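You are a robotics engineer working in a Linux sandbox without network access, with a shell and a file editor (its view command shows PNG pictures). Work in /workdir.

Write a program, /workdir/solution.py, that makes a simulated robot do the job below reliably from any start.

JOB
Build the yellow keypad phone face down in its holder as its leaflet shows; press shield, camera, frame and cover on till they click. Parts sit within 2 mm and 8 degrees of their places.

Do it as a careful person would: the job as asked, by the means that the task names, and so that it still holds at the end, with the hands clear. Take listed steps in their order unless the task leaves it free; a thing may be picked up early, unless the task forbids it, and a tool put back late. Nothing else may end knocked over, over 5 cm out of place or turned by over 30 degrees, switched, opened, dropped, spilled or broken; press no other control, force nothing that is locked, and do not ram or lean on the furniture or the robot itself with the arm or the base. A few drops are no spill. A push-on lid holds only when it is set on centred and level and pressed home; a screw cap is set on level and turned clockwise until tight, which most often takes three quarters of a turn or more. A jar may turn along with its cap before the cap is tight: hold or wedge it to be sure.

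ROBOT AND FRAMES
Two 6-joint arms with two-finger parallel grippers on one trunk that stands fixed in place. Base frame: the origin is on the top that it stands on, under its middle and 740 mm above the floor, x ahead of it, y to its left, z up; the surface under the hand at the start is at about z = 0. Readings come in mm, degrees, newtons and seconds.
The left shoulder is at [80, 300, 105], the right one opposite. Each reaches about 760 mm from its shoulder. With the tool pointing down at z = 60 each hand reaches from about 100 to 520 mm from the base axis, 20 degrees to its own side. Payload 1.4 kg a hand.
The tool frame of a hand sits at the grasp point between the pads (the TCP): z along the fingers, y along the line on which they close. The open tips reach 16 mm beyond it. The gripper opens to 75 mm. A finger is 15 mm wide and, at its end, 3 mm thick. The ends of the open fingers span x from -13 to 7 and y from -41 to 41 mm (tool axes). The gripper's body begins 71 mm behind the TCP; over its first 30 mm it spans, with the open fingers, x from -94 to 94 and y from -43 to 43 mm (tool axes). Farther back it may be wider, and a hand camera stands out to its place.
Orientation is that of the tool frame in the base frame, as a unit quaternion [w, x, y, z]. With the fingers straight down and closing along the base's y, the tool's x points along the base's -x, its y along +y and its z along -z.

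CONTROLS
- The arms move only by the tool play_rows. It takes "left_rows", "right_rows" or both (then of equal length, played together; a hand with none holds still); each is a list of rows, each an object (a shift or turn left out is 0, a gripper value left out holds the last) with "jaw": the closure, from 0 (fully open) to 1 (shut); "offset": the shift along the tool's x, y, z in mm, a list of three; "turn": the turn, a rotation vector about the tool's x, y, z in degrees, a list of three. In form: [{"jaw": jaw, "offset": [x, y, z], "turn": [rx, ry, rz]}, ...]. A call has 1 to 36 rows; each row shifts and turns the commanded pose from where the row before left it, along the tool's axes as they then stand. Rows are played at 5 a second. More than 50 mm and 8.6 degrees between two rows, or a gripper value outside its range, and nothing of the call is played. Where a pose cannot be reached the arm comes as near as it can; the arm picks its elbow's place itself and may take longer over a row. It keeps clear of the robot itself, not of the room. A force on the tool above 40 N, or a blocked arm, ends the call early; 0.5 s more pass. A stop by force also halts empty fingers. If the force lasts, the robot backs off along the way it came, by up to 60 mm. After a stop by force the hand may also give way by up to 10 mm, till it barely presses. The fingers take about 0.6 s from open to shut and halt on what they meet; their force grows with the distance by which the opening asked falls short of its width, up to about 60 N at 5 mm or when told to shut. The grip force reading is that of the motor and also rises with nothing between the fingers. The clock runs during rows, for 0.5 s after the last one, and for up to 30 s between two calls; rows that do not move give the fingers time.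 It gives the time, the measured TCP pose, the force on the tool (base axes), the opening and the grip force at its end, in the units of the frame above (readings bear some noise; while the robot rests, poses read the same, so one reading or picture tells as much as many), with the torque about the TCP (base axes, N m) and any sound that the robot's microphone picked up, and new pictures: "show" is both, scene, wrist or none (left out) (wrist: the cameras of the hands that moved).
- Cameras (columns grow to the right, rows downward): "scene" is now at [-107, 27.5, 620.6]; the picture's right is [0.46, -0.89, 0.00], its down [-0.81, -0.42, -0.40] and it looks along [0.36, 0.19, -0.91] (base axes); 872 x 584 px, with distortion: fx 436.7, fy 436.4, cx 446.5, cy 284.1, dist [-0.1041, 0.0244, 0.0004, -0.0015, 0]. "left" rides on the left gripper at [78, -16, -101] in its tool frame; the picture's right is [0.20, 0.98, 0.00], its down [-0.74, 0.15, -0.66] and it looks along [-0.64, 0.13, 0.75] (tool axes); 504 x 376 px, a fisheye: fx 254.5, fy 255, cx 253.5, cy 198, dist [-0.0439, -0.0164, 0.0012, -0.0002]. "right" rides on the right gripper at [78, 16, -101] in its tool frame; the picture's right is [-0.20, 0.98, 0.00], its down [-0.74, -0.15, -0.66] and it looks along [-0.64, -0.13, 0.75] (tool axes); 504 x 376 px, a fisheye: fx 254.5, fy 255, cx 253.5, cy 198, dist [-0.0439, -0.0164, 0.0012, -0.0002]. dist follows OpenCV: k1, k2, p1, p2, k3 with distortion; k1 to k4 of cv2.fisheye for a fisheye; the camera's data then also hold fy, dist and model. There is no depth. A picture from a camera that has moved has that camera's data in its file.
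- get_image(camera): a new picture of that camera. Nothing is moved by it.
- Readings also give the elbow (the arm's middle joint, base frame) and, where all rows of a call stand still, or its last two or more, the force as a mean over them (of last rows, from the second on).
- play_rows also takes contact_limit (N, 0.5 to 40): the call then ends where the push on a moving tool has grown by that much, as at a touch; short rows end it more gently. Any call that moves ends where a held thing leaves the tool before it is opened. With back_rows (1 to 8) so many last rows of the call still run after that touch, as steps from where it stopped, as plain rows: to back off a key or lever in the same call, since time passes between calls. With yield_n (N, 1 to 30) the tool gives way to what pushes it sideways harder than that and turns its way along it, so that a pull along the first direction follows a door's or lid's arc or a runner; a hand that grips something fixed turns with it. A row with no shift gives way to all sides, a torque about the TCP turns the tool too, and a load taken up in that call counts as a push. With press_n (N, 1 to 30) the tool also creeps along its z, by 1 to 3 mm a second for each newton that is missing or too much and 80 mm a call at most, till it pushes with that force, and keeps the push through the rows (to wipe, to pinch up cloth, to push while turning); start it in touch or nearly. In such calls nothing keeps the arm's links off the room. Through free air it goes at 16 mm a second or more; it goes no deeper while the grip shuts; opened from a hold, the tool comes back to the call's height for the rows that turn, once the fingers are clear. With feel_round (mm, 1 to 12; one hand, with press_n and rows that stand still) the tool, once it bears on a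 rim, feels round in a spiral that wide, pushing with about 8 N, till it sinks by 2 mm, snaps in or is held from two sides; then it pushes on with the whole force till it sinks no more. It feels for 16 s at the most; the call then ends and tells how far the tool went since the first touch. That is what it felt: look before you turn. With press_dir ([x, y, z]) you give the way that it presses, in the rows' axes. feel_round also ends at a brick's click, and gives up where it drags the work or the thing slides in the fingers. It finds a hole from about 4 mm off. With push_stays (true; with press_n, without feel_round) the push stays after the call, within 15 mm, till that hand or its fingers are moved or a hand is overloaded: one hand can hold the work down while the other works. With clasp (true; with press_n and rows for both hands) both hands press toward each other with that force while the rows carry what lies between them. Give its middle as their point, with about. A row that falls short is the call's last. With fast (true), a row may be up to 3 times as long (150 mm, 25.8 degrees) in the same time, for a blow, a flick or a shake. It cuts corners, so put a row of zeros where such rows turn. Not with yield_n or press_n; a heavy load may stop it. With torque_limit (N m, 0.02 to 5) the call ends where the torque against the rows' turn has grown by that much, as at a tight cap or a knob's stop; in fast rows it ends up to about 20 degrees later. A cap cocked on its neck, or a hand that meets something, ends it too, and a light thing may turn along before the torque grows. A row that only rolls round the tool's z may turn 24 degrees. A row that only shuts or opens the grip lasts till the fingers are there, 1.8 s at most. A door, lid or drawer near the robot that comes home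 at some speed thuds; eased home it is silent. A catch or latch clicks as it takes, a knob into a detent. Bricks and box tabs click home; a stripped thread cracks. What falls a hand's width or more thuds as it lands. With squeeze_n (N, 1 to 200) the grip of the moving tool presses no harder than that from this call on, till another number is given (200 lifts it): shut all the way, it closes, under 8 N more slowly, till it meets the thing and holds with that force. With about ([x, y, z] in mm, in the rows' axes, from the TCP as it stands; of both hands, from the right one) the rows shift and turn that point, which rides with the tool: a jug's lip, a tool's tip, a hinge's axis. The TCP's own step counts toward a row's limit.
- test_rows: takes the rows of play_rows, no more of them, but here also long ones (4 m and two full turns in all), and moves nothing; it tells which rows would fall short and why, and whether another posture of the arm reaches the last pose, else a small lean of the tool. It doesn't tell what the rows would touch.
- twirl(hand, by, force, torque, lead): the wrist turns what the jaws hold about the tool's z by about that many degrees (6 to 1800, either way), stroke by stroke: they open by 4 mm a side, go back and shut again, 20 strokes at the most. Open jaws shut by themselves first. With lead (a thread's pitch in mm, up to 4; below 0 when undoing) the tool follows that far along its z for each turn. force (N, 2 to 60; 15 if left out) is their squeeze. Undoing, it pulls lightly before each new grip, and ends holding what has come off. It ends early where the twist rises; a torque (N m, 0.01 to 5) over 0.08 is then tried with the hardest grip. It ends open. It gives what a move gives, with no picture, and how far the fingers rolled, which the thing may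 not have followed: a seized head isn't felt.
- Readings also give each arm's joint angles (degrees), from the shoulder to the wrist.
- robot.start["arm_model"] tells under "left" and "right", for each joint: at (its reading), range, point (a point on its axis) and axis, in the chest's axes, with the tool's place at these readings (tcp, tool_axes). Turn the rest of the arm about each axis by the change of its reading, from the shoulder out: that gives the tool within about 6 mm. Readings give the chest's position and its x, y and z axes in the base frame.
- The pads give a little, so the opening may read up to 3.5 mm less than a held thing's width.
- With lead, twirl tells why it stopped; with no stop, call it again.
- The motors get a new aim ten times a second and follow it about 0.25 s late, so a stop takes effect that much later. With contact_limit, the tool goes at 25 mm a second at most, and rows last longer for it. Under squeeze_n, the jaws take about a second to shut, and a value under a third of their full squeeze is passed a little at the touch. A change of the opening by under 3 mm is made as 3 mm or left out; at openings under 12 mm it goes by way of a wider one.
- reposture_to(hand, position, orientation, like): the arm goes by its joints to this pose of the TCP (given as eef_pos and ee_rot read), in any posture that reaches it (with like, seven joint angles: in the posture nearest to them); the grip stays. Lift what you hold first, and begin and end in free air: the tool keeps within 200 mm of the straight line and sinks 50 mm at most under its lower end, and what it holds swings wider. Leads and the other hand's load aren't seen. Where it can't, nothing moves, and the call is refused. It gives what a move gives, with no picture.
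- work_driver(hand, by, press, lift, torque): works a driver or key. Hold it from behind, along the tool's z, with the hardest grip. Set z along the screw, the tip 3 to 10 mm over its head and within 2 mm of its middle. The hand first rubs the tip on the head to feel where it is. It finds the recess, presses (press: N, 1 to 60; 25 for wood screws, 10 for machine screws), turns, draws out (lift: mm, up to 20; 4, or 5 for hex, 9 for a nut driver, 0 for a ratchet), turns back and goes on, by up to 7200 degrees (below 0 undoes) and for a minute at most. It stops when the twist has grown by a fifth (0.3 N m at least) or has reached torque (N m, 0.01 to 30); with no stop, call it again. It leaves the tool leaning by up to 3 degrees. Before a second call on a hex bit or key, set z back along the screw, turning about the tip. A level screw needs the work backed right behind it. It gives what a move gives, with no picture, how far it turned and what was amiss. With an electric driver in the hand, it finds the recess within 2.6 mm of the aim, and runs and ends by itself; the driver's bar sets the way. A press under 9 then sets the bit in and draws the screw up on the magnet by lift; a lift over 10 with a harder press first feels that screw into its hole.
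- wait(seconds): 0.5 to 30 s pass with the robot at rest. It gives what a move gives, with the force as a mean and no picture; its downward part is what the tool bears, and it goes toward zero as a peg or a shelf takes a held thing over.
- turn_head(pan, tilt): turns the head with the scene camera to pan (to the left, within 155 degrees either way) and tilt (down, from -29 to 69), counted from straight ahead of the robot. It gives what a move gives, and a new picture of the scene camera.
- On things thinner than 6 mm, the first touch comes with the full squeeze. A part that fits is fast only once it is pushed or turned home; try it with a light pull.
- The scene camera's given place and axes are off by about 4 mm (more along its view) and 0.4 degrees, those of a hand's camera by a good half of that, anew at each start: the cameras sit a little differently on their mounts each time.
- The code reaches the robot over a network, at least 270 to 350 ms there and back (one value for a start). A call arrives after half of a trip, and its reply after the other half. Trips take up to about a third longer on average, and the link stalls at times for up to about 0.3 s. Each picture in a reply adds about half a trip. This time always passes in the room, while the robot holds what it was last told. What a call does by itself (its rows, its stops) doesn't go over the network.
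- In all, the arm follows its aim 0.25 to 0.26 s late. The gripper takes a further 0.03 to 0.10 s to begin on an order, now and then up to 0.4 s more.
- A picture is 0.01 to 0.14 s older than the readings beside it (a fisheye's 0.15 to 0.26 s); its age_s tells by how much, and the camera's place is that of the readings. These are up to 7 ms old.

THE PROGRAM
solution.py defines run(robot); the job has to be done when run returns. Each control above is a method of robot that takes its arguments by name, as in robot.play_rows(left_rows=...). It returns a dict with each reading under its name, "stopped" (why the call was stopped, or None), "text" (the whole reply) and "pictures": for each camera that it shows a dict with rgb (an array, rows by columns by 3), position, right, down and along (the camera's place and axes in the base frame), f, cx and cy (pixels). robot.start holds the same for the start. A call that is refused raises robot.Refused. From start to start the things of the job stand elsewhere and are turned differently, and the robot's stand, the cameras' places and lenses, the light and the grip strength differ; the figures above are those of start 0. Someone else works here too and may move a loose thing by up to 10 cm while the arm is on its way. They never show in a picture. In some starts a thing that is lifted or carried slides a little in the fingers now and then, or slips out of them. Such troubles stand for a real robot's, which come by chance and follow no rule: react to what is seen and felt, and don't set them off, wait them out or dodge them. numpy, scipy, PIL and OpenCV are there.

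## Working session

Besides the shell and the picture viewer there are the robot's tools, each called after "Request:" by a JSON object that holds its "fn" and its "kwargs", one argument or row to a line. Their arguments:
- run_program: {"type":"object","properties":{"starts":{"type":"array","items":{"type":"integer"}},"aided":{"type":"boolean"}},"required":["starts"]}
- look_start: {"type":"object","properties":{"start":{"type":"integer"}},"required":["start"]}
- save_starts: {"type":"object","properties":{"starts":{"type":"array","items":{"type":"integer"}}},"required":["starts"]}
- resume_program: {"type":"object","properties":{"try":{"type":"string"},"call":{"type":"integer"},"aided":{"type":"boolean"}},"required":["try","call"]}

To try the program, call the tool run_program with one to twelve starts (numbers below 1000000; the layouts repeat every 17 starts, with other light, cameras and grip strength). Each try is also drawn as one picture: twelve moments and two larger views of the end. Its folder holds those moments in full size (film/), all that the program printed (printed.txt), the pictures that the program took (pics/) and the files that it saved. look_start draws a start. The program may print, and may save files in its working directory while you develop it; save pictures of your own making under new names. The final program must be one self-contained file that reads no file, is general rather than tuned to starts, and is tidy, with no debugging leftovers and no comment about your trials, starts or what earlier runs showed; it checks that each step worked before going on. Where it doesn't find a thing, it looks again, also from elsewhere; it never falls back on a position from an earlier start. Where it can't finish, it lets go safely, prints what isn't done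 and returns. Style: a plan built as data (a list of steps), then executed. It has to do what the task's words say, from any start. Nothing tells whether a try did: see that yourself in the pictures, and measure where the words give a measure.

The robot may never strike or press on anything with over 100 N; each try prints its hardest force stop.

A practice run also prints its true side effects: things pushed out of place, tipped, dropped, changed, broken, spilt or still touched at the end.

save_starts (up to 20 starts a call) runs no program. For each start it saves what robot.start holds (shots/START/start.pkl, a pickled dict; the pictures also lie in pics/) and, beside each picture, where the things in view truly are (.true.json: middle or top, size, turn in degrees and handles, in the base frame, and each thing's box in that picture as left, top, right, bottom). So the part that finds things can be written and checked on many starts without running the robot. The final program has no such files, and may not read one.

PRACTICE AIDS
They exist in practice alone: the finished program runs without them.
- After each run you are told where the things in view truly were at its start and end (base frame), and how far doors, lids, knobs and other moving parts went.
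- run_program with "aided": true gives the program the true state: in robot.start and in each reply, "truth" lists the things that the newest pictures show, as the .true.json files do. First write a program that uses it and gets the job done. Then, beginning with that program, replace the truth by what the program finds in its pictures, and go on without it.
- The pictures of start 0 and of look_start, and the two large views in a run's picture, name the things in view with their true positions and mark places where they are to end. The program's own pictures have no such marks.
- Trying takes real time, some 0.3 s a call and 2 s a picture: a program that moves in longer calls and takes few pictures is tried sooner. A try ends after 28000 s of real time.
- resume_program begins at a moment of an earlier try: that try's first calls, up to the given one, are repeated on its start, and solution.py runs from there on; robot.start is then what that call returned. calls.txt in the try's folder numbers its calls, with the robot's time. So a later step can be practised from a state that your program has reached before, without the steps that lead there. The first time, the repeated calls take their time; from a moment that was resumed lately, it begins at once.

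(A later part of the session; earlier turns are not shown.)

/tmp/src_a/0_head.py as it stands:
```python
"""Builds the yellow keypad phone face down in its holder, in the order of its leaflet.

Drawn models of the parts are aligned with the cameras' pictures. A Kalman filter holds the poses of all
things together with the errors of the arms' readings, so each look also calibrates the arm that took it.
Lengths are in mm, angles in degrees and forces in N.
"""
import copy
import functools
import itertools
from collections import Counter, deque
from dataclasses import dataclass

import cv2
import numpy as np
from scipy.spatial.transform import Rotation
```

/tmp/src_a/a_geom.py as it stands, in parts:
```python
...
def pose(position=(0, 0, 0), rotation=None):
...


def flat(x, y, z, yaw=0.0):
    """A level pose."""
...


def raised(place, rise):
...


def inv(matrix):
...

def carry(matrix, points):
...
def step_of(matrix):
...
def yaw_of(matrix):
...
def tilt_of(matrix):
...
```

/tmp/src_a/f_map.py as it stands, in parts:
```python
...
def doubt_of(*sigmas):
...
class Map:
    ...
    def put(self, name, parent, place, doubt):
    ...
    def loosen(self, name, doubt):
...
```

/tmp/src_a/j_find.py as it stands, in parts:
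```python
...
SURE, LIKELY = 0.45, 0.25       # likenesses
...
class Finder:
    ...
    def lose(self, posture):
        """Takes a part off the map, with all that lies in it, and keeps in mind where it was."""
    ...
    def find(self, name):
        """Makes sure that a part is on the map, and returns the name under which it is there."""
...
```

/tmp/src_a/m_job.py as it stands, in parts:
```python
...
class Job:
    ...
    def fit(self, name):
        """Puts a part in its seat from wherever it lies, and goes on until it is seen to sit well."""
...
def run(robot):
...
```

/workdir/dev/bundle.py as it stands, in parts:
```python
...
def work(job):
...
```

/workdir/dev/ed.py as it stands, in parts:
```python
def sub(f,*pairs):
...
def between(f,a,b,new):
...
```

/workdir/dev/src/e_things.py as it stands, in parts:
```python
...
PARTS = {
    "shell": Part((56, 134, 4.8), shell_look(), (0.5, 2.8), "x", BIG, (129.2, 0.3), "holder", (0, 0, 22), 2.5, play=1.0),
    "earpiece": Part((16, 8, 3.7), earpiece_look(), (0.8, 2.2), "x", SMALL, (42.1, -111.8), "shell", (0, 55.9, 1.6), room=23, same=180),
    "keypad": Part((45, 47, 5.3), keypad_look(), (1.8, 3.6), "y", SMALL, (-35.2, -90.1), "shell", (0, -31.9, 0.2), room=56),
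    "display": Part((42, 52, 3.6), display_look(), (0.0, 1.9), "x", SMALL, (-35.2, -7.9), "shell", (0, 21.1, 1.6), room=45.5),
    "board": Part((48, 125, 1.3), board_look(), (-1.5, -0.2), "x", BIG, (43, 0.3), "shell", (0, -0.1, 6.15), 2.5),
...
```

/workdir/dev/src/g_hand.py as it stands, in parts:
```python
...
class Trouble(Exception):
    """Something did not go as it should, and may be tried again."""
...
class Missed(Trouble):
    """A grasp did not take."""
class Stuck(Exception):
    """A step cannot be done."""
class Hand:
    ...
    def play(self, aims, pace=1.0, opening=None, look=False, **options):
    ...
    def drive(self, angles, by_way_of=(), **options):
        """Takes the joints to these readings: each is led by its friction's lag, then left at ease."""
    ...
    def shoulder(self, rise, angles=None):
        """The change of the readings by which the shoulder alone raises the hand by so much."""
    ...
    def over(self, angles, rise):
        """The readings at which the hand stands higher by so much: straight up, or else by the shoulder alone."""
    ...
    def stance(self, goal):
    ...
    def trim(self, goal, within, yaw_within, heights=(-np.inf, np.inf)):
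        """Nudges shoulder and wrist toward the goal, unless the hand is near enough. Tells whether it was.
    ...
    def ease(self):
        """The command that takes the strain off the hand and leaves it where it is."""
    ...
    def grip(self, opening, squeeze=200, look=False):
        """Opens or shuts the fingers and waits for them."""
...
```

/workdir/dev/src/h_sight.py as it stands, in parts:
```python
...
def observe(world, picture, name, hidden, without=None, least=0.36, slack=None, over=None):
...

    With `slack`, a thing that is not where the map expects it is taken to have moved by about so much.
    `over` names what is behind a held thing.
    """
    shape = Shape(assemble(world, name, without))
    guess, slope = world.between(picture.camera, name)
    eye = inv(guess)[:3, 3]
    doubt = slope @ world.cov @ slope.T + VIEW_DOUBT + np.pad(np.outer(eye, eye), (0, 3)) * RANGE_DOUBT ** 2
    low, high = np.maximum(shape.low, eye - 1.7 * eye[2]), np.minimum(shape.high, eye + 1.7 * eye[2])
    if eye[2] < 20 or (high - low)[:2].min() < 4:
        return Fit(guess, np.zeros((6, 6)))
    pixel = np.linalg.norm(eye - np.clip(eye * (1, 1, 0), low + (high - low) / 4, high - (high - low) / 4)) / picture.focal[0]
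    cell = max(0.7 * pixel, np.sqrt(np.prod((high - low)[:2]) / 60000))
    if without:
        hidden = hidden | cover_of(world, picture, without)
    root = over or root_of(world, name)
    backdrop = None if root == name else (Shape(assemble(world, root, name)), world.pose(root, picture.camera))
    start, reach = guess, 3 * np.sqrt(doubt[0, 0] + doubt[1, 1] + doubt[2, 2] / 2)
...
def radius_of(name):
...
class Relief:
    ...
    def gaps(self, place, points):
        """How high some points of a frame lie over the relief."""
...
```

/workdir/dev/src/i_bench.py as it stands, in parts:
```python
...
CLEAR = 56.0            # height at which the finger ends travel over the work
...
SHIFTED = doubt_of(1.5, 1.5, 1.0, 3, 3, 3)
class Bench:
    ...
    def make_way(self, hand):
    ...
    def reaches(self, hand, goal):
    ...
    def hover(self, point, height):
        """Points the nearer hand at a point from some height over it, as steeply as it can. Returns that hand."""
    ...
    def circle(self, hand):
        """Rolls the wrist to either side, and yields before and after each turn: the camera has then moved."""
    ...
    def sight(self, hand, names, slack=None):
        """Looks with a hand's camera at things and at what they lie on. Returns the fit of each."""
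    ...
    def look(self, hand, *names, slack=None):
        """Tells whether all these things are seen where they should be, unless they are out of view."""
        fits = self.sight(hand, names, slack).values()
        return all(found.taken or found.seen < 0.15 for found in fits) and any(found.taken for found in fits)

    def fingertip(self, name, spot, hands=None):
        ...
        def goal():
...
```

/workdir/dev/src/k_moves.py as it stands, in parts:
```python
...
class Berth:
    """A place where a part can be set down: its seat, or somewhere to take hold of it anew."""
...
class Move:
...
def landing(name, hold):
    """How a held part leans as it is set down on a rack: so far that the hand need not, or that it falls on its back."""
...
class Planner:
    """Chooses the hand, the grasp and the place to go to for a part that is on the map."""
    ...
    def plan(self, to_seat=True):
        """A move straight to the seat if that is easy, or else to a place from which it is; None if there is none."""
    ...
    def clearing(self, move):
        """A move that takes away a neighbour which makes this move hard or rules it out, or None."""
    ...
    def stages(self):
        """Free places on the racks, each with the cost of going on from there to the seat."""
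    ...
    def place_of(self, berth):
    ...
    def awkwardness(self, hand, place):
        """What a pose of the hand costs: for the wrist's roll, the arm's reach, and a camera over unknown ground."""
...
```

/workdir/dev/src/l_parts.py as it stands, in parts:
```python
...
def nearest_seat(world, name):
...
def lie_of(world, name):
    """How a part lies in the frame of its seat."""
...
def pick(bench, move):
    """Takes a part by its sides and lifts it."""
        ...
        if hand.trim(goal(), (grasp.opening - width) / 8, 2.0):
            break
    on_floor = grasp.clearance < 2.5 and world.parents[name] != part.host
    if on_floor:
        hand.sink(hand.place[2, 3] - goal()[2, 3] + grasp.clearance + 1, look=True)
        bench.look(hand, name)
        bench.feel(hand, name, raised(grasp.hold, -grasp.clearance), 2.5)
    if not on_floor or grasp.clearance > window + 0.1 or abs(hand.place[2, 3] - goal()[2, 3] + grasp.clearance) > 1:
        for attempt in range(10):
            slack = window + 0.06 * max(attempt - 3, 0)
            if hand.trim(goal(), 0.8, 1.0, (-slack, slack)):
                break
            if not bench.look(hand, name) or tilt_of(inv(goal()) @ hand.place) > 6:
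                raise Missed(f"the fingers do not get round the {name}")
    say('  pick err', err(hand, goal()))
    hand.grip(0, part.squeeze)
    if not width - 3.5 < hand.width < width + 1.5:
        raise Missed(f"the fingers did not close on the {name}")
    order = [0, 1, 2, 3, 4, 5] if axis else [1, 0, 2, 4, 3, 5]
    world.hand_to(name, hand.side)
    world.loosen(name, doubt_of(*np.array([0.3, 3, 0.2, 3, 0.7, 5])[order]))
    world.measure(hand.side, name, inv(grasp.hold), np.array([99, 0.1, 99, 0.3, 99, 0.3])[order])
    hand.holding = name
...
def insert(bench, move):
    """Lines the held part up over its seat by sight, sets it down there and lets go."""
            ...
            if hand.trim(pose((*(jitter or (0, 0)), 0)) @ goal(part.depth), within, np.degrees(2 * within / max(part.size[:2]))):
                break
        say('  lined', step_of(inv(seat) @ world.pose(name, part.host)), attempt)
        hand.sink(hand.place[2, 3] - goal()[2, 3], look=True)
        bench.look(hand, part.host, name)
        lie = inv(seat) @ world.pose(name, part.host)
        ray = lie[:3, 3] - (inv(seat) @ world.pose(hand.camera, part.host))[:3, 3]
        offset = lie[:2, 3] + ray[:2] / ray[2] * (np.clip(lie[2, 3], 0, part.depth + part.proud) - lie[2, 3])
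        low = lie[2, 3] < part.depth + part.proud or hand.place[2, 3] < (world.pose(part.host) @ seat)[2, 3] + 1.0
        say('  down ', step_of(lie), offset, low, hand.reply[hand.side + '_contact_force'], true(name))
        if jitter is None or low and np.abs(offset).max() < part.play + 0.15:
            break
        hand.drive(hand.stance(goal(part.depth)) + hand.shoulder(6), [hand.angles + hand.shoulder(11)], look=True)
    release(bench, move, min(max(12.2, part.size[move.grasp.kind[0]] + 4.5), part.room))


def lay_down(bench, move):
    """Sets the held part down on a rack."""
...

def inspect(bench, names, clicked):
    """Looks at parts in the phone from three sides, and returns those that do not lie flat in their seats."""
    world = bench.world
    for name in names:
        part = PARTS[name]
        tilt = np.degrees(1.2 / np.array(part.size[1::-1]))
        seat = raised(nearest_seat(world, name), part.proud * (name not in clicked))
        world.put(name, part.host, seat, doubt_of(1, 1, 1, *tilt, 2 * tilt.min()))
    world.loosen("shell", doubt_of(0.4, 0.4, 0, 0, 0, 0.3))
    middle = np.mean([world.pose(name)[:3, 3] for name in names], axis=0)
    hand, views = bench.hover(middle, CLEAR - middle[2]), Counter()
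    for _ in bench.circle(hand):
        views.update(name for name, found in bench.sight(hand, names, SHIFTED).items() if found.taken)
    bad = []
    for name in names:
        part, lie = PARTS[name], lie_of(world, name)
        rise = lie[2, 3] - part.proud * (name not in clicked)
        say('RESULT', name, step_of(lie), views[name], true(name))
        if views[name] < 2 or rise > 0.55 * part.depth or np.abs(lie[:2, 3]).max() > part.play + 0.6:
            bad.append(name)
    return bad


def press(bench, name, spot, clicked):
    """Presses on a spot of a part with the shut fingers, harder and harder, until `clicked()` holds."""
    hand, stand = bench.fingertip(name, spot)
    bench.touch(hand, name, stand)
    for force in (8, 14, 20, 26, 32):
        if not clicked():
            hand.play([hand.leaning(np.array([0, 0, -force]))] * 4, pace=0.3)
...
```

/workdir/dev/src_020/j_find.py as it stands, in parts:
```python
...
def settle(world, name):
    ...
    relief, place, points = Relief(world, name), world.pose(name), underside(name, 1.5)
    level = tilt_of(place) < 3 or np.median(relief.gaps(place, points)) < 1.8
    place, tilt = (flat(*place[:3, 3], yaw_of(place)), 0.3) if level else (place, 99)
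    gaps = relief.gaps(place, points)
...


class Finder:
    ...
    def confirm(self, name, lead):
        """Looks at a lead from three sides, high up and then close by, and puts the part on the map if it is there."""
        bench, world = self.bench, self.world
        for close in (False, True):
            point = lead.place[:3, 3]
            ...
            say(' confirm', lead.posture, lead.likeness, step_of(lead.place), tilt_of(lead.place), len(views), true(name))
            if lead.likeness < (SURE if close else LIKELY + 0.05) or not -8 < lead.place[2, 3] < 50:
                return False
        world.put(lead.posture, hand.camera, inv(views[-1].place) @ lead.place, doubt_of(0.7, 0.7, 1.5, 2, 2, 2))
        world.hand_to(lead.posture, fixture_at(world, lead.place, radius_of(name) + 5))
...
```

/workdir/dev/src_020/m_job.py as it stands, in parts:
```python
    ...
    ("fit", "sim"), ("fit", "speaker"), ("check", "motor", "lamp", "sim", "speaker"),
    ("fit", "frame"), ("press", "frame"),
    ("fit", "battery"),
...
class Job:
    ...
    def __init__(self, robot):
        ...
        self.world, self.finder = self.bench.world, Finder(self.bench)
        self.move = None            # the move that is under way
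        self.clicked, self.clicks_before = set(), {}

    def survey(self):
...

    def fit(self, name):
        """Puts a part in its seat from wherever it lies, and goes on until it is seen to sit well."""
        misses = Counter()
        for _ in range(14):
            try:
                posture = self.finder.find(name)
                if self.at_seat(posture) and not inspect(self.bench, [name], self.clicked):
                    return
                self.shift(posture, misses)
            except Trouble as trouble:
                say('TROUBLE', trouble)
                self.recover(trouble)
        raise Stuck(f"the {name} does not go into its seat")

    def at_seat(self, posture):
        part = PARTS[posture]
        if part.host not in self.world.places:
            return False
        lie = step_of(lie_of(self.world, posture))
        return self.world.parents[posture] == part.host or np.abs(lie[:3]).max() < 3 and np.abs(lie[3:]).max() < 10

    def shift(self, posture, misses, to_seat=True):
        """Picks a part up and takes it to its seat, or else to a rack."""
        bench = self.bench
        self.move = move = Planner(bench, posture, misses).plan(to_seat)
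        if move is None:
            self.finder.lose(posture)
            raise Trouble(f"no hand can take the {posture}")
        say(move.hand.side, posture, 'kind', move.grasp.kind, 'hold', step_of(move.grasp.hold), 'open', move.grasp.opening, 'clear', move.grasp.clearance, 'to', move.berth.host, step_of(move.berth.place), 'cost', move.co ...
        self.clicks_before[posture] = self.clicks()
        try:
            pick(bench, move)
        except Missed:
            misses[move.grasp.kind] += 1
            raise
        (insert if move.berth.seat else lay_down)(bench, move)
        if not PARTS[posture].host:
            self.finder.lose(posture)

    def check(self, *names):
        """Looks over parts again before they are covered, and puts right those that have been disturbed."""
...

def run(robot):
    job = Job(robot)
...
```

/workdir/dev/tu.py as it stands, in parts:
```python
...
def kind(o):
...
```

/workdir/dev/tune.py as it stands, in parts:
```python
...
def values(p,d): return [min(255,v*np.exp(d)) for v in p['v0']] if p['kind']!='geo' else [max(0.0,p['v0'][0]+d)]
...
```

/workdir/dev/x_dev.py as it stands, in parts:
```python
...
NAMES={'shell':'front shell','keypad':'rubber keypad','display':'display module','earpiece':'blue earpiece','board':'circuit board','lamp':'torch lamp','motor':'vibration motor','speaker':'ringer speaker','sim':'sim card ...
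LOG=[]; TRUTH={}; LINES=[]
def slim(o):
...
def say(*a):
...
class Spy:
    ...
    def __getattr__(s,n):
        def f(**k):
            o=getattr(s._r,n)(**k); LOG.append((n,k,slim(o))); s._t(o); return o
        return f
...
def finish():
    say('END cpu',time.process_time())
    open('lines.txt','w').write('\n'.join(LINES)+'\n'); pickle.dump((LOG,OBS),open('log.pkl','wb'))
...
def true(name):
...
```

```bash
cd /workdir/dev; python - <<'E'
from ed import *
sub('0_head.py','import copy\n','import contextlib\nimport copy\n')
sub('h_sight.py','''    low, high = np.maximum(shape.low, eye - 1.7 * eye[2]), np.minimum(shape.high, eye + 1.7 * eye[2])
''','''    span = np.clip(220, 1.7 * eye[2], 4 * abs(eye[2]))
    low, high = np.maximum(shape.low, eye - span), np.minimum(shape.high, eye + span)
''')
sub('i_bench.py','''        fits = self.sight(hand, names, slack).values()
        return all(found.taken or found.seen < 0.15 for found in fits) and any(found.taken for found in fits)
''','''        return all(found.taken or found.seen < 0.15 for found in self.sight(hand, names, slack).values())
''')
sub('j_find.py','''    level = tilt_of(place) < 3 or np.median(relief.gaps(place, points)) < 1.8
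''','''    level = np.radians(tilt_of(place)) * radius_of(name) < 1.7
''','''        bench, world = self.bench, self.world
        for close in''','''        bench, world, least = self.bench, self.world, LIKELY + 0.05
        for close in''','''            if lead.likeness < (SURE if close else LIKELY + 0.05) or not -8 < lead.place[2, 3] < 50:
                return False
''','''            if lead.likeness < least or not -8 < lead.place[2, 3] < 50:
                return False
            least = LIKELY if lead.likeness > SURE + 0.1 else SURE
''')
sub('l_parts.py','''        for attempt in range(10):
            slack = window + 0.06 * max(attempt - 3, 0)
            if hand.trim(goal(), 0.8, 1.0, (-slack, slack)):
                break
            if not bench.look(hand, name) or tilt_of(inv(goal()) @ hand.place) > 6:
                raise Missed(f"the fingers do not get round the {name}")
''','''        too_high = 0
        for attempt in itertools.count():
            slack = window + 0.08 * max(attempt - 3, 0)
            if hand.trim(goal(), 0.9 + 0.05 * attempt, 1.0 + 0.1 * attempt, (-slack, slack)):
                break
            seen = bench.look(hand, name)
            too_high = too_high + 1 if hand.place[2, 3] > goal()[2, 3] + slack + 0.3 else 0
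            if not seen or too_high > 3 or attempt > 10 or tilt_of(inv(goal()) @ hand.place) > 6:
                raise Missed(f"the fingers do not get round the {name}")
''','low = lie[2, 3] < part.depth + part.proud or','low = lie[2, 3] < 0.7 * part.depth + part.proud or',
'''        hand.drive(hand.stance(goal(part.depth)) + hand.shoulder(6), [hand.angles + hand.shoulder(11)], look=True)
''','''        hand.rise(7, look=True)
''')
between('l_parts.py','def inspect(','def press(','''def misfit(world, name, proud):
    """How far a part is from lying flat in its seat, as a multiple of what pictures may be wrong by."""
    part, lie = PARTS[name], lie_of(world, name)
    top = carry(lie, (0, 0, part.size[2]))
    rise = top[2] - part.size[2] - proud + np.abs(lie[2, :2]) @ np.maximum(np.divide(part.size[:2], 2) - 4, 0)
    return max(rise, 1.25 * (np.abs(top[:2]).max() - part.play)) / (0.48 + 0.012 * radius_of(name) + 0.6 * bool(part.proud))


def pin(world, name, proud=0.0):
    """Takes a part to lie flat in its seat, as near to where it was seen as its play allows."""
    part, lie = PARTS[name], lie_of(world, name)
    x, y = np.clip(carry(lie, (0, 0, part.size[2]))[:2], -part.play, part.play)
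    twist = np.degrees(2 * part.play / max(part.size[:2]))
    place = nearest_seat(world, name) @ flat(x, y, proud, np.clip(yaw_of(lie), -twist, twist))
    world.put(name, part.host, place, doubt_of(0.3, 0.3, 0.03, 0.02, 0.02, twist / 2))


def inspect(bench, names, clicked, allowed):
    """Looks at parts in the phone from three sides, and returns those whose misfit is more than allowed."""
    world, proud = bench.world, {name: PARTS[name].proud * (name not in clicked) for name in names}
    for name in names:
        tilt = np.degrees(1.2 / np.array(PARTS[name].size[1::-1]))
        world.put(name, PARTS[name].host, raised(nearest_seat(world, name), proud[name]), doubt_of(1, 1, 1, *tilt, 2 * tilt.min()))
    world.loosen("shell", doubt_of(0.4, 0.4, 0, 0, 0, 0.3))
    middle = np.mean([world.pose(name)[:3, 3] for name in names], axis=0)
    hand, views, bad = bench.hover(middle, CLEAR - middle[2]), Counter(), []
    for _ in bench.circle(hand):
        views.update(name for name, found in bench.sight(hand, names, SHIFTED).items() if found.taken)
    for name in names:
        say('RESULT', name, step_of(lie_of(world, name)), 'misfit', misfit(world, name, proud[name]), views[name], true(name))
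        if views[name] < 2 or misfit(world, name, proud[name]) > allowed:
            bad.append(name)
        else:
            pin(world, name, proud[name])
    return bad


''')
sub('m_job.py','''    ("fit", "frame"), ("press", "frame"),''','''    ("fit", "frame"), ("press", "frame", "motor", "lamp", "sim", "speaker"),''',
'''        self.move = None            # the move that is under way
        self.clicked, self.clicks_before = set(), {}
''','''        self.move = self.origin = None          # the move that is under way, and the place where it began
        self.clicked, self.clicks_before, self.insertions = set(), {}, Counter()
''')
between('m_job.py','    def fit(self','def run(','''    def fit(self, name):
        """Puts a part in its seat from wherever it lies, and goes on until it is seen to sit well."""
        misses = Counter()
        for _ in range(14):
            try:
                posture = self.finder.find(name)
                if self.at_seat(posture) and not inspect(self.bench, [name], self.clicked, self.allowed(name)):
                    return
                self.shift(posture, misses)
            except Trouble as trouble:
                self.recover(trouble)
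        raise Stuck(f"the {name} does not go into its seat")

    def allowed(self, name):
        """The misfit that passes: a part that looks a shade off each time that it is put in does sit well."""
        return min(1 + 0.25 * max(self.insertions[name] - 1, 0), 1.75)

    def at_seat(self, posture):
        part = PARTS[posture]
        if part.host not in self.world.places:
            return False
        lie = step_of(lie_of(self.world, posture))
        return self.world.parents[posture] == part.host or np.abs(lie[:3]).max() < 3 and np.abs(lie[3:]).max() < 10

    def shift(self, posture, misses, to_seat=True):
        """Takes a part to its seat or else to a rack, unless a neighbour has to be moved out of the way first."""
        bench, planner = self.bench, Planner(self.bench, posture, misses)
        move = planner.plan(to_seat)
        if move is None or move.cost > 2 * EASY:
            move = planner.clearing(move) or move
        if move is None:
            self.finder.lose(posture)
            raise Trouble(f"no hand can take the {posture}")
        say(move.hand.side, move.name, 'kind', move.grasp.kind, 'hold', step_of(move.grasp.hold), 'open', move.grasp.opening, 'clear', move.grasp.clearance, 'to', move.berth.host, step_of(move.berth.place), 'cost', move.cost)
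        self.move, self.origin = move, Berth("holder", self.world.pose(move.name, "holder"))
        self.clicks_before[move.name] = self.clicks()
        try:
            pick(bench, move)
        except Missed:
            misses[move.grasp.kind] += 1
            raise
        if move.berth.seat:
            insert(bench, move)
            self.insertions[move.name] += 1
        else:
            lay_down(bench, move)
            if tilt_of(landing(move.name, move.grasp.hold)) > 6:
                self.finder.lose(move.name)

    def check(self, *names):
        """Looks over parts again before they are covered, and puts right those that have been disturbed."""
        for name in inspect(self.bench, names, self.clicked, 1.5):
            self.fit(name)

    def clicks(self):
        return sum(hand.clicks for hand in self.bench.hands)

    def press(self, name, *beneath):
        """Presses a part till it clicks. One that does not is taken out, what is beneath it checked, and put in again."""
        def clicked():
            return self.clicks() > self.clicks_before.setdefault(name, self.clicks())

        for _ in range(4):
            try:
                for spot in PARTS[name].spots * 2:
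                    if not clicked():
                        press(self.bench, name, spot, clicked)
                say('PRESSED', name, clicked())
                if not clicked():
                    self.shift(name, Counter(), to_seat=not beneath)
                    if beneath:
                        self.check(*beneath)
            except Trouble as trouble:
                self.recover(trouble)
            if clicked() and name in self.world.places:
                self.clicked.add(name)
                return pin(self.world, name)
            self.fit(name)
        raise Stuck(f"the {name} does not click")

    def recover(self, trouble=None):
        """Gets the hand empty and clear of the work, and the map right about what it held."""
        say('TROUBLE', trouble)
        if isinstance(trouble, (Gone, Missed)):
            self.finder.lose(self.move.name)
            self.move.hand.holding = None
        for _ in range(3):
            with contextlib.suppress(Trouble):
                return self.bench.active and self.free(self.bench.active)

    def free(self, hand):
        hand.play([hand.ease()] * 3, pace=0.5)
        if hand.holding and hand.width > PARTS[hand.holding].size[self.move.grasp.kind[0]] - 3.5:
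            self.put_aside()
        elif hand.holding:
            self.finder.lose(hand.holding)
            hand.holding = None
        if hand.width > 1.5 and hand.reply[hand.side + "_grasp_force"] > 5:
            hand.grip(max(12.2, hand.width + 4.5))
        if hand.place[2, 3] < CLEAR - 5:
            hand.drive(hand.over(hand.angles, CLEAR - hand.place[2, 3]), [hand.angles + hand.shoulder(8)], pace=0.5)

    def put_aside(self):
        """Lays the held part down on a rack, or else where it came from, so that it can be taken anew."""
        bench, move = self.bench, self.move
        hand, planner = move.hand, Planner(bench, move.name)
        hold = landing(move.name, move.grasp.hold) @ move.grasp.hold
        berths = sorted(planner.stages(), key=lambda berth: berth.cost + planner.awkwardness(hand, planner.place_of(berth) @ hold))
        berth = next((berth for berth in berths if bench.reaches(hand, planner.place_of(berth) @ hold)), self.origin)
        self.world.put(move.name, hand.side, inv(move.grasp.hold), SHIFTED)
        lay_down(bench, Move(move.name, hand, move.grasp, berth))
        self.finder.lose(move.name)

    def withdraw(self):
        """Leaves the hands empty and clear of the work."""
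        self.recover()
        with contextlib.suppress(Trouble):
            self.bench.make_way(None)


''')
E
cat >> x_dev.py <<'E'
E
python - <<'E'
s=open('/workdir/dev/x_dev.py').read()
s=s.replace("""            o=getattr(s._r,n)(**k); LOG.append""","""            if len(LOG)>CAP: raise SystemError('call cap')
            t0=time.time(); o=getattr(s._r,n)(**k); WALL.append(time.time()-t0); LOG.append""").replace("LOG=[]; TRUTH={}","CAP=800; WALL=[]; LOG=[]; TRUTH={}").replace("say('END cpu',time.process_time())","say('END cpu',time.process_time(),'wall in calls',sum(WALL),'all',time.time()-T0); print('calls',len(LOG),'troubles',sum('TROUBLE' in l for l in LINES)-1)").replace("OBS=[]\n","OBS=[]; T0=time.time()\n")
open('/workdir/dev/x_dev.py','w').write(s)
E
./mk.sh x_dev.py; python pl.py 0 1 4 11
```

```text
0: motor:lx p25 o12 z4.3 c38 | lamp:rx p25 o12 z4.0 c70 ->s[-35. -90.] 3s | lamp:lx p0 o12 z1.2 c7 | sim:lx p35 o12 z2.4 c64 | speaker:ry p-10 o12 z2.0 c48 ->s[-35. -90.] | speaker:ly p0 o12 z1.2 c7
1: earpiece:rx p-20 o12 z3.1 c64 ->s[-35.  -8.] 2s | earpiece:rx p15 o12 z3.2 c24 | display:lx p30 o6 z4.9 c58 | lamp:rx p0 o12 z1.2 c57 ->s[-35. -90.] 2s | lamp:rx p15 o12 z2.9 c27
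4: earpiece:rx p0 o12 z1.5 c42 ->s[-35.  -8.] | earpiece:rx p15 o12 z3.2 c25 | display:ry p-30 o12 z3.2 c67 ->s[-35.  -8.] | display:rx p5 o12 z1.5 c17 | lamp:rx p30 o12 z4.4 c43 2s
11: display:ry p25 o12 z3.7 c68 ->s[-35.  -8.] | display:rx p5 o12 z1.5 c17 | sim:ry p0 o12 z-1.3 c33
```

Request:
{"fn": "run_program", "kwargs": {
  "starts": [0,1,8,14],
  "aided": true
}}

```text
start 0: the program ran to its end; ended at 1204 s after 348 calls; force stops 0; side effects: none; picture: runs/026_start0/film.png
truly, at the start (base frame, mm): front shell middle [295.0, 276.0, 18.0], turned -74.0 degrees; rubber keypad middle [273.0, 41.0, 16.0], turned -87.0 degrees; display module middle [162.0, 165.0, 2.0], turned -85.0 degrees; blue earpiece middle [255.0, -37.0, 15.0], turned -87.0 degrees; circuit board middle [271.0, 359.0, 15.0], turned -74.0 degrees; torch lamp middle [457.0, -27.0, 8.0], turned 88.0 degrees; vibration motor middle [405.0, -29.0, 16.0], turned -87.0 degrees; ringer speaker middle [445.0, -27.0, 15.0], turned -87.0 degrees; sim card middle [483.0, -25.0, 13.0], turned -87.0 degrees; green battery middle [441.0, 50.0, 16.0], turned -87.0 degrees; shield can middle [425.0, 242.0, 2.0], turned -6.0 degrees; square camera middle [330.0, -33.0, 15.0], turned -87.0 degrees; inner frame middle [247.0, 442.0, 18.0], turned -74.0 degrees; battery cover middle [222.0, 524.0, 17.0], turned -74.0 degrees; screen bracket middle [425.0, -264.0, 9.0], turned -90.0 degrees; dimmer knob middle [365.0, -242.0, 9.0], turned -90.0 degrees
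truly, at the end (base frame, mm): front shell middle [345.0, 170.0, 27.0], turned -90.0 degrees; circuit board middle [345.0, 169.0, 29.0], turned -90.0 degrees; vibration motor middle [379.0, 185.0, 31.0], turned -90.0 degrees; ringer speaker middle [445.0, -27.0, 15.0], turned -87.0 degrees; sim card middle [483.0, -25.0, 13.0], turned -87.0 degrees; green battery middle [441.0, 50.0, 16.0], turned -87.0 degrees; shield can middle [378.0, 162.0, 31.0], turned -90.0 degrees; square camera middle [398.0, 169.0, 31.0], turned -90.0 degrees; inner frame middle [247.0, 442.0, 18.0], turned -74.0 degrees; battery cover middle [222.0, 524.0, 17.0], turned -74.0 degrees; microscope base middle [330.0, -470.0, 20.0], turned -90.0 degrees; housing rack middle [259.0, 400.0, 7.0], turned -74.0 degrees; focus arm middle [296.0, -612.0, 20.0], turned -90.0 degrees; lamp bracket middle [297.0, -323.0, 10.0], turned -90.0 degrees; ring light middle [430.0, -612.0, 11.0], turned -90.0 degrees; collar middle [240.0, -242.0, 6.0], turned -90.0 degrees
Stopped: the lamp is nowhere to be seen. Not done: fit lamp, fit sim, fit speaker, check motor lamp sim speaker, fit frame, press frame motor lamp sim speaker, fit battery, fit cover, press cover, check shell
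calls 349 troubles 2

start 1: the program ran to its end; ended at 1491 s after 534 calls; force stops 0; side effects: none; picture: runs/026_start1/film.png
truly, at the start (base frame, mm): front shell middle [387.0, 94.0, 18.0], turned -84.0 degrees; rubber keypad middle [184.0, -143.0, 16.0], turned -94.0 degrees; display module middle [455.0, -30.0, 6.0], turned -140.0 degrees; blue earpiece middle [156.0, -218.0, 15.0], turned -94.0 degrees; circuit board middle [378.0, 179.0, 15.0], turned -84.0 degrees; torch lamp middle [347.0, -212.0, 8.0], turned -12.0 degrees; vibration motor middle [306.0, -228.0, 16.0], turned -94.0 degrees; ringer speaker middle [346.0, -231.0, 15.0], turned -94.0 degrees; sim card middle [384.0, -233.0, 13.0], turned -94.0 degrees; green battery middle [351.0, -154.0, 16.0], turned -94.0 degrees; shield can middle [230.0, 27.0, 2.0], turned 141.0 degrees; square camera middle [231.0, -223.0, 15.0], turned -94.0 degrees; inner frame middle [369.0, 265.0, 18.0], turned -84.0 degrees; battery cover middle [361.0, 351.0, 17.0], turned -84.0 degrees; zoom lens middle [330.0, -372.0, 48.0], turned -90.0 degrees; housing rack middle [374.0, 222.0, 7.0], turned -84.0 degrees
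truly, at the end (base frame, mm): front shell middle [345.0, -30.0, 27.0], turned -90.0 degrees; inner frame middle [345.0, -30.0, 31.0], turned -90.0 degrees; battery cover middle [345.0, -30.0, 35.0], turned -91.0 degrees; collar middle [240.0, -442.0, 6.0], turned -90.0 degrees; spacer tube middle [305.0, -442.0, 23.0], turned -90.0 degrees; sim tray packet middle [305.0, 475.0, 14.0], turned -15.0 degrees; microscope camera middle [245.0, -370.0, 21.0], turned -90.0 degrees; lamp bracket middle [297.0, -523.0, 10.0], turned -90.0 degrees; zoom lens middle [330.0, -372.0, 48.0], turned -90.0 degrees; dimmer knob middle [365.0, -442.0, 9.0], turned -90.0 degrees; adapter ring middle [240.0, -298.0, 12.0], turned -90.0 degrees; clamp nut middle [315.0, -305.0, 12.0], turned -90.0 degrees; screen bracket middle [425.0, -464.0, 9.0], turned -90.0 degrees; microscope base middle [330.0, -670.0, 20.0], turned -90.0 degrees; housing rack middle [374.0, 222.0, 7.0], turned -84.0 degrees; small parts rack middle [271.0, -184.0, 7.0], turned -94.0 degrees
calls 535 troubles 0

start 8: the program ran to its end; ended at 1677 s after 547 calls; force stops 0; side effects: none; picture: runs/026_start8/film.png
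truly, at the start (base frame, mm): front shell middle [259.0, -18.0, 18.0], turned -79.0 degrees; rubber keypad middle [290.0, -231.0, 16.0], turned -98.0 degrees; display module middle [374.0, -263.0, 14.0], turned 117.0 degrees; blue earpiece middle [258.0, -304.0, 15.0], turned -98.0 degrees; circuit board middle [242.0, 66.0, 15.0], turned -79.0 degrees; torch lamp middle [489.0, -120.0, 2.0], turned -32.0 degrees; vibration motor middle [406.0, -324.0, 16.0], turned -98.0 degrees; ringer speaker middle [446.0, -330.0, 15.0], turned -98.0 degrees; sim card middle [484.0, -335.0, 13.0], turned -98.0 degrees; green battery middle [456.0, -254.0, 16.0], turned -98.0 degrees; shield can middle [471.0, -354.0, 11.0], turned 1.0 degrees; square camera middle [332.0, -314.0, 15.0], turned -98.0 degrees; inner frame middle [225.0, 151.0, 18.0], turned -79.0 degrees; battery cover middle [208.0, 235.0, 17.0], turned -79.0 degrees; small parts rack middle [374.0, -278.0, 7.0], turned -98.0 degrees; sim tray packet middle [305.0, 375.0, 14.0], turned -15.0 degrees
truly, at the end (base frame, mm): front shell middle [345.0, -130.0, 27.0], turned -90.0 degrees; circuit board middle [345.0, -130.0, 29.0], turned -90.0 degrees; green battery middle [336.0, -130.0, 34.0], turned -90.0 degrees; inner frame middle [345.0, -130.0, 31.0], turned -90.0 degrees; battery cover middle [345.0, -130.0, 35.0], turned -90.0 degrees; microscope camera middle [245.0, -470.0, 21.0], turned -90.0 degrees; zoom lens middle [330.0, -472.0, 48.0], turned -90.0 degrees; spacer tube middle [305.0, -542.0, 23.0], turned -90.0 degrees; collar middle [240.0, -542.0, 6.0], turned -90.0 degrees; adapter ring middle [240.0, -398.0, 12.0], turned -90.0 degrees; clamp nut middle [315.0, -405.0, 12.0], turned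 -90.0 degrees; sim tray packet middle [305.0, 375.0, 14.0], turned -15.0 degrees; dimmer knob middle [365.0, -542.0, 9.0], turned -90.0 degrees; lamp bracket middle [297.0, -623.0, 10.0], turned -90.0 degrees; screen bracket middle [425.0, -564.0, 9.0], turned -90.0 degrees; small parts rack middle [374.0, -278.0, 7.0], turned -98.0 degrees
calls 548 troubles 4

start 14: the program ran to its end; ended at 1788 s after 500 calls; force stops 0; side effects: none; picture: runs/026_start14/film.png
truly, at the start (base frame, mm): front shell middle [214.0, 11.0, 18.0], turned -101.0 degrees; rubber keypad middle [277.0, -222.0, 16.0], turned -95.0 degrees; display module middle [407.0, 33.0, 2.0], turned -98.0 degrees; blue earpiece middle [248.0, -297.0, 15.0], turned -95.0 degrees; circuit board middle [230.0, 95.0, 15.0], turned -101.0 degrees; vibration motor middle [398.0, -310.0, 16.0], turned -95.0 degrees; ringer speaker middle [438.0, -313.0, 15.0], turned -95.0 degrees; sim card middle [476.0, -317.0, 13.0], turned -95.0 degrees; green battery middle [445.0, -237.0, 16.0], turned -95.0 degrees; shield can middle [416.0, -377.0, 2.0], turned -29.0 degrees; square camera middle [323.0, -303.0, 15.0], turned -95.0 degrees; inner frame middle [246.0, 180.0, 18.0], turned -101.0 degrees; battery cover middle [262.0, 264.0, 17.0], turned -101.0 degrees; small parts rack middle [364.0, -265.0, 7.0], turned -95.0 degrees; sim tray packet middle [305.0, 375.0, 14.0], turned -15.0 degrees; clamp nut middle [315.0, -405.0, 12.0], turned -90.0 degrees
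truly, at the end (base frame, mm): front shell middle [345.0, -130.0, 27.0], turned -90.0 degrees; rubber keypad middle [313.0, -130.0, 25.0], turned -90.0 degrees; circuit board middle [345.0, -131.0, 29.0], turned -90.0 degrees; torch lamp middle [289.0, -300.0, 15.0], turned -95.0 degrees; vibration motor middle [378.0, -115.0, 31.0], turned -90.0 degrees; ringer speaker middle [438.0, -313.0, 15.0], turned -95.0 degrees; sim card middle [476.0, -317.0, 13.0], turned -95.0 degrees; green battery middle [444.0, -237.0, 16.0], turned -95.0 degrees; shield can middle [378.0, -138.0, 31.0], turned 91.0 degrees; square camera middle [398.0, -131.0, 31.0], turned 179.0 degrees; inner frame middle [246.0, 180.0, 18.0], turned -101.0 degrees; battery cover middle [262.0, 264.0, 17.0], turned -101.0 degrees; microscope camera middle [245.0, -470.0, 21.0], turned -90.0 degrees; zoom lens middle [330.0, -472.0, 48.0], turned -90.0 degrees; collar middle [240.0, -542.0, 6.0], turned -90.0 degrees; spacer tube middle [305.0, -542.0, 23.0], turned -90.0 degrees
Stopped: the lamp is nowhere to be seen. Not done: fit lamp, fit sim, fit speaker, check motor lamp sim speaker, fit frame, press frame motor lamp sim speaker, fit battery, fit cover, press cover, check shell
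calls 501 troubles 4
```

```bash
cd /workdir/runs/026_start0; tail -1 lines.txt; grep -v "   see" lines.txt | awk '/===== fit lamp/{f=1} f' | cut -c1-210 | head -70
```

```text
[348] END cpu 321.32 wall in calls 1347.87 all 1682.85
[280] ===== fit lamp
[281]  scout [460.   199.17   0.  ] lamp [('side', 0.34, [438.0, 168.0, 2.0]), ('lamp', 0.16, [435.0, 170.0, 2.0])]
[281]  scout [460.   199.17   0.  ] lamp [('side', 0.23, [404.0, 154.0, 30.0]), ('lamp', 0.2, [405.0, 151.0, 28.0])]
[282]  scout [460.    49.17   0.  ] lamp [('lamp', 0.16, [571.0, 60.0, 5.0]), ('side', np.float32(0.15), [408.0, -32.0, 3.0])]
[282]  scout [460.    49.17   0.  ] lamp [('lamp', 0.39, [400.0, 183.0, 27.0]), ('lamp', 0.29, [405.0, 148.0, 29.0])]
[283]  scout [310.    49.17   0.  ] lamp [('side', 0.05, [370.0, -37.0, 4.0]), ('lamp', 0.05, [232.0, -58.0, 2.0])]
[283]  scout [310.    49.17   0.  ] lamp [('lamp', 0.46, [397.0, 183.0, 30.0]), ('lamp', 0.46, [397.0, 180.0, 32.0])]
[286]  confirm lamp 0.19 [398.13 182.63  27.56  18.77  24.91  67.6 ] 29.37 3 [[457.0, -27.0, 8.0], [6.0, 10.0], 88.0, 0]
[287]  scout [160.    49.17   0.  ] lamp [('side', 0.16, [229.0, 65.0, 2.0]), ('side', 0.08, [258.0, -42.0, 4.0])]
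[289]  scout [ 160.   -100.83    0.  ] lamp [('side', 0.2, [253.0, -106.0, 2.0]), ('side', 0.11, [250.0, -153.0, 2.0])]
[290]  scout [ 310.   -100.83    0.  ] lamp [('side', 0.42, [290.0, -45.0, 2.0]), ('side', 0.14, [377.0, -192.0, 5.0])]
[291]  scout [ 460.   -100.83    0.  ] lamp [('side', 0.02, [566.0, 2.0, 1.0]), ('lamp', np.float32(0.0), [459.0, -20.0, 1.0])]
[293]  scout [460.   349.17   0.  ] lamp [('side', 0.24, [534.0, 421.0, 1.0]), ('lamp', 0.21, [553.0, 276.0, 4.0])]
[294]  scout [310.   349.17   0.  ] lamp [('side', np.float32(0.13), [215.0, 396.0, 3.0]), ('side', np.float32(0.08), [213.0, 398.0, 1.0])]
[295]  scout [160.   349.17   0.  ] lamp [('lamp', 0.06, [263.0, 274.0, 1.0]), ('lamp', 0.04, [260.0, 427.0, 2.0])]
[296]  scout [160.   199.17   0.  ] lamp [('lamp', 0.14, [260.0, 168.0, -1.0]), ('side', 0.13, [248.0, 163.0, 2.0])]
[297]  scout [310.   199.17   0.  ] lamp [('lamp', np.float32(0.0), [420.0, 181.0, 2.0]), ('lamp', np.float32(0.0), [297.0, 141.0, 2.0])]
[297]  scout [310.   199.17   0.  ] lamp [('lamp', 0.38, [393.0, 186.0, 31.0]), ('lamp', 0.38, [397.0, 184.0, 28.0])]
[301]  confirm lamp on its side 0.25 [ 289.56  -47.03    4.78   -6.94   -8.39 -177.61] 7.01 3 [[457.0, -27.0, 8.0], [6.0, 10.0], 88.0, 0]
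[305]  confirm lamp 0.00 [396.38 183.52  32.74   4.12  28.44 -52.44] 27.72 3 [[457.0, -27.0, 8.0], [6.0, 10.0], 88.0, 0]
[308]  confirm lamp on its side 0.21 [438.61 168.31   0.25  -0.45   1.49  87.35] 1.41 3 [[457.0, -27.0, 8.0], [6.0, 10.0], 88.0, 0]
[309]  scout [150.   123.45   0.  ] lamp [('side', 0.1, [249.0, 162.0, 2.0]), ('side', 0.09, [249.0, 168.0, 2.0])]
[310]  scout [240.   123.45   0.  ] lamp [('side', 0.15, [230.0, 220.0, 2.0]), ('lamp', np.float32(0.0), [309.0, 166.0, 2.0])]
[310]  scout [240.   123.45   0.  ] lamp [('lamp', 0.4, [292.0, 165.0, 29.0]), ('lamp', 0.35, [290.0, 166.0, 31.0])]
[311]  scout [380.   123.45   0.  ] lamp [('lamp', np.float32(0.0), [412.0, 188.0, 2.0]), ('lamp', np.float32(0.0), [417.0, 149.0, 2.0])]
[311]  scout [380.   123.45   0.  ] lamp [('side', 0.3, [336.0, 167.0, 28.0]), ('lamp', 0.3, [395.0, 185.0, 30.0])]
[312]  scout [460.   123.45   0.  ] lamp [('lamp', np.float32(0.0), [411.0, 149.0, 2.0]), ('lamp', np.float32(0.0), [384.0, 192.0, 2.0])]
[312]  scout [460.   123.45   0.  ] lamp [('lamp', 0.23, [400.0, 184.0, 26.0]), ('lamp', 0.15, [403.0, 150.0, 32.0])]
[313]  scout [460.   -26.55   0.  ] lamp [('side', np.float32(0.07), [408.0, -33.0, 3.0]), ('lamp', 0.03, [508.0, -11.0, 5.0])]
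[314]  scout [380.   -26.55   0.  ] lamp [('lamp', 0.19, [332.0, -36.0, 4.0]), ('lamp', 0.16, [370.0, -35.0, 4.0])]
[315]  scout [240.   -26.55   0.  ] lamp [('side', 0.16, [236.0, -106.0, -0.0]), ('lamp', 0.08, [230.0, -60.0, 5.0])]
[316]  scout [150.   -26.55   0.  ] lamp [('side', np.float32(0.18), [258.0, -39.0, 3.0]), ('lamp', 0.1, [228.0, -59.0, 5.0])]
[318]  scout [ 150.   -151.55    0.  ] lamp [('side', 0.14, [246.0, -144.0, 3.0]), ('side', 0.13, [241.0, -90.0, 3.0])]
[319]  scout [ 240.   -151.55    0.  ] lamp [('side', 0.2, [242.0, -113.0, 3.0]), ('side', 0.14, [245.0, -104.0, 1.0])]
[320]  scout [ 380.   -151.55    0.  ] lamp [('side', 0.18, [301.0, -247.0, 3.0]), ('lamp', 0.13, [429.0, -196.0, 5.0])]
[321]  scout [ 460.   -151.55    0.  ] lamp [('side', 0.23, [523.0, -155.0, 3.0]), ('side', 0.04, [421.0, -236.0, 0.0])]
[323]  scout [460.   273.45   0.  ] lamp [('side', 0.31, [570.0, 170.0, 2.0]), ('lamp', 0.27, [431.0, 169.0, 4.0])]
[323]  scout [460.   273.45   0.  ] lamp [('side', 0.4, [380.0, 186.0, 31.0]), ('lamp', 0.24, [404.0, 152.0, 31.0])]
[324]  scout [380.   273.45   0.  ] lamp [('lamp', 0.03, [388.0, 265.0, 2.0]), ('lamp', 0.0, [365.0, 349.0, 2.0])]
[324]  scout [380.   273.45   0.  ] lamp [('lamp', 0.37, [395.0, 184.0, 31.0]), ('lamp', 0.33, [399.0, 187.0, 31.0])]
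[325]  scout [240.   273.45   0.  ] lamp [('side', 0.29, [253.0, 180.0, 2.0]), ('lamp', 0.05, [255.0, 173.0, 1.0])]
[325]  scout [240.   273.45   0.  ] lamp [('lamp', 0.32, [292.0, 170.0, 32.0]), ('lamp', 0.32, [293.0, 168.0, 32.0])]
[326]  scout [150.   273.45   0.  ] lamp [('side', 0.16, [83.0, 211.0, 2.0]), ('side', 0.05, [232.0, 219.0, 1.0])]
[327]  scout [150.   423.45   0.  ] lamp [('side', 0.07, [83.0, 388.0, 3.0]), ('side', np.float32(0.07), [196.0, 463.0, 3.0])]
[328]  scout [240.   423.45   0.  ] lamp [('side', np.float32(0.03), [196.0, 461.0, 2.0]), ('lamp', np.float32(0.0), [271.0, 442.0, 5.0])]
[329]  scout [380.   423.45   0.  ] lamp [('lamp', 0.04, [297.0, 533.0, 5.0]), ('lamp', 0.02, [370.0, 332.0, 3.0])]
[330]  scout [460.   423.45   0.  ] lamp [('side', 0.18, [536.0, 422.0, 2.0]), ('lamp', 0.06, [548.0, 362.0, 4.0])]
[331]  scout [460.   573.45   0.  ] lamp [('side', 0.12, [529.0, 603.0, 1.0]), ('side', 0.07, [491.0, 603.0, 0.0])]
[332]  scout [380.   573.45   0.  ] lamp [('side', 0.33, [312.0, 674.0, 2.0]), ('side', 0.32, [292.0, 680.0, 2.0])]
[333]  scout [240.   573.45   0.  ] lamp [('side', 0.29, [292.0, 682.0, 1.0]), ('lamp', 0.06, [210.0, 567.0, 4.0])]
[334]  scout [150.   573.45   0.  ] lamp [('side', 0.27, [181.0, 548.0, 4.0]), ('lamp', 0.04, [210.0, 567.0, 2.0])]
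[337]  confirm lamp on its side 0.42 [380.67 183.79  26.57   1.42   0.95   2.78] 1.71 3 [[457.0, -27.0, 8.0], [6.0, 10.0], 88.0, 0]
[340]  confirm lamp 0.14 [396.4  179.61  33.41   1.24   4.74  87.66] 4.44 3 [[457.0, -27.0, 8.0], [6.0, 10.0], 88.0, 0]
[343]  confirm lamp 0.25 [304.93 154.58  27.07  39.03   9.65  72.96] 37.42 3 [[457.0, -27.0, 8.0], [6.0, 10.0], 88.0, 0]
[346]  confirm lamp 0.19 [399.62 185.48  24.75  32.8   -5.27  82.92] 30.31 3 [[457.0, -27.0, 8.0], [6.0, 10.0], 88.0, 0]
[346] TROUBLE None
[348] END cpu 321.32 wall in calls 1347.87 all 1682.85
```

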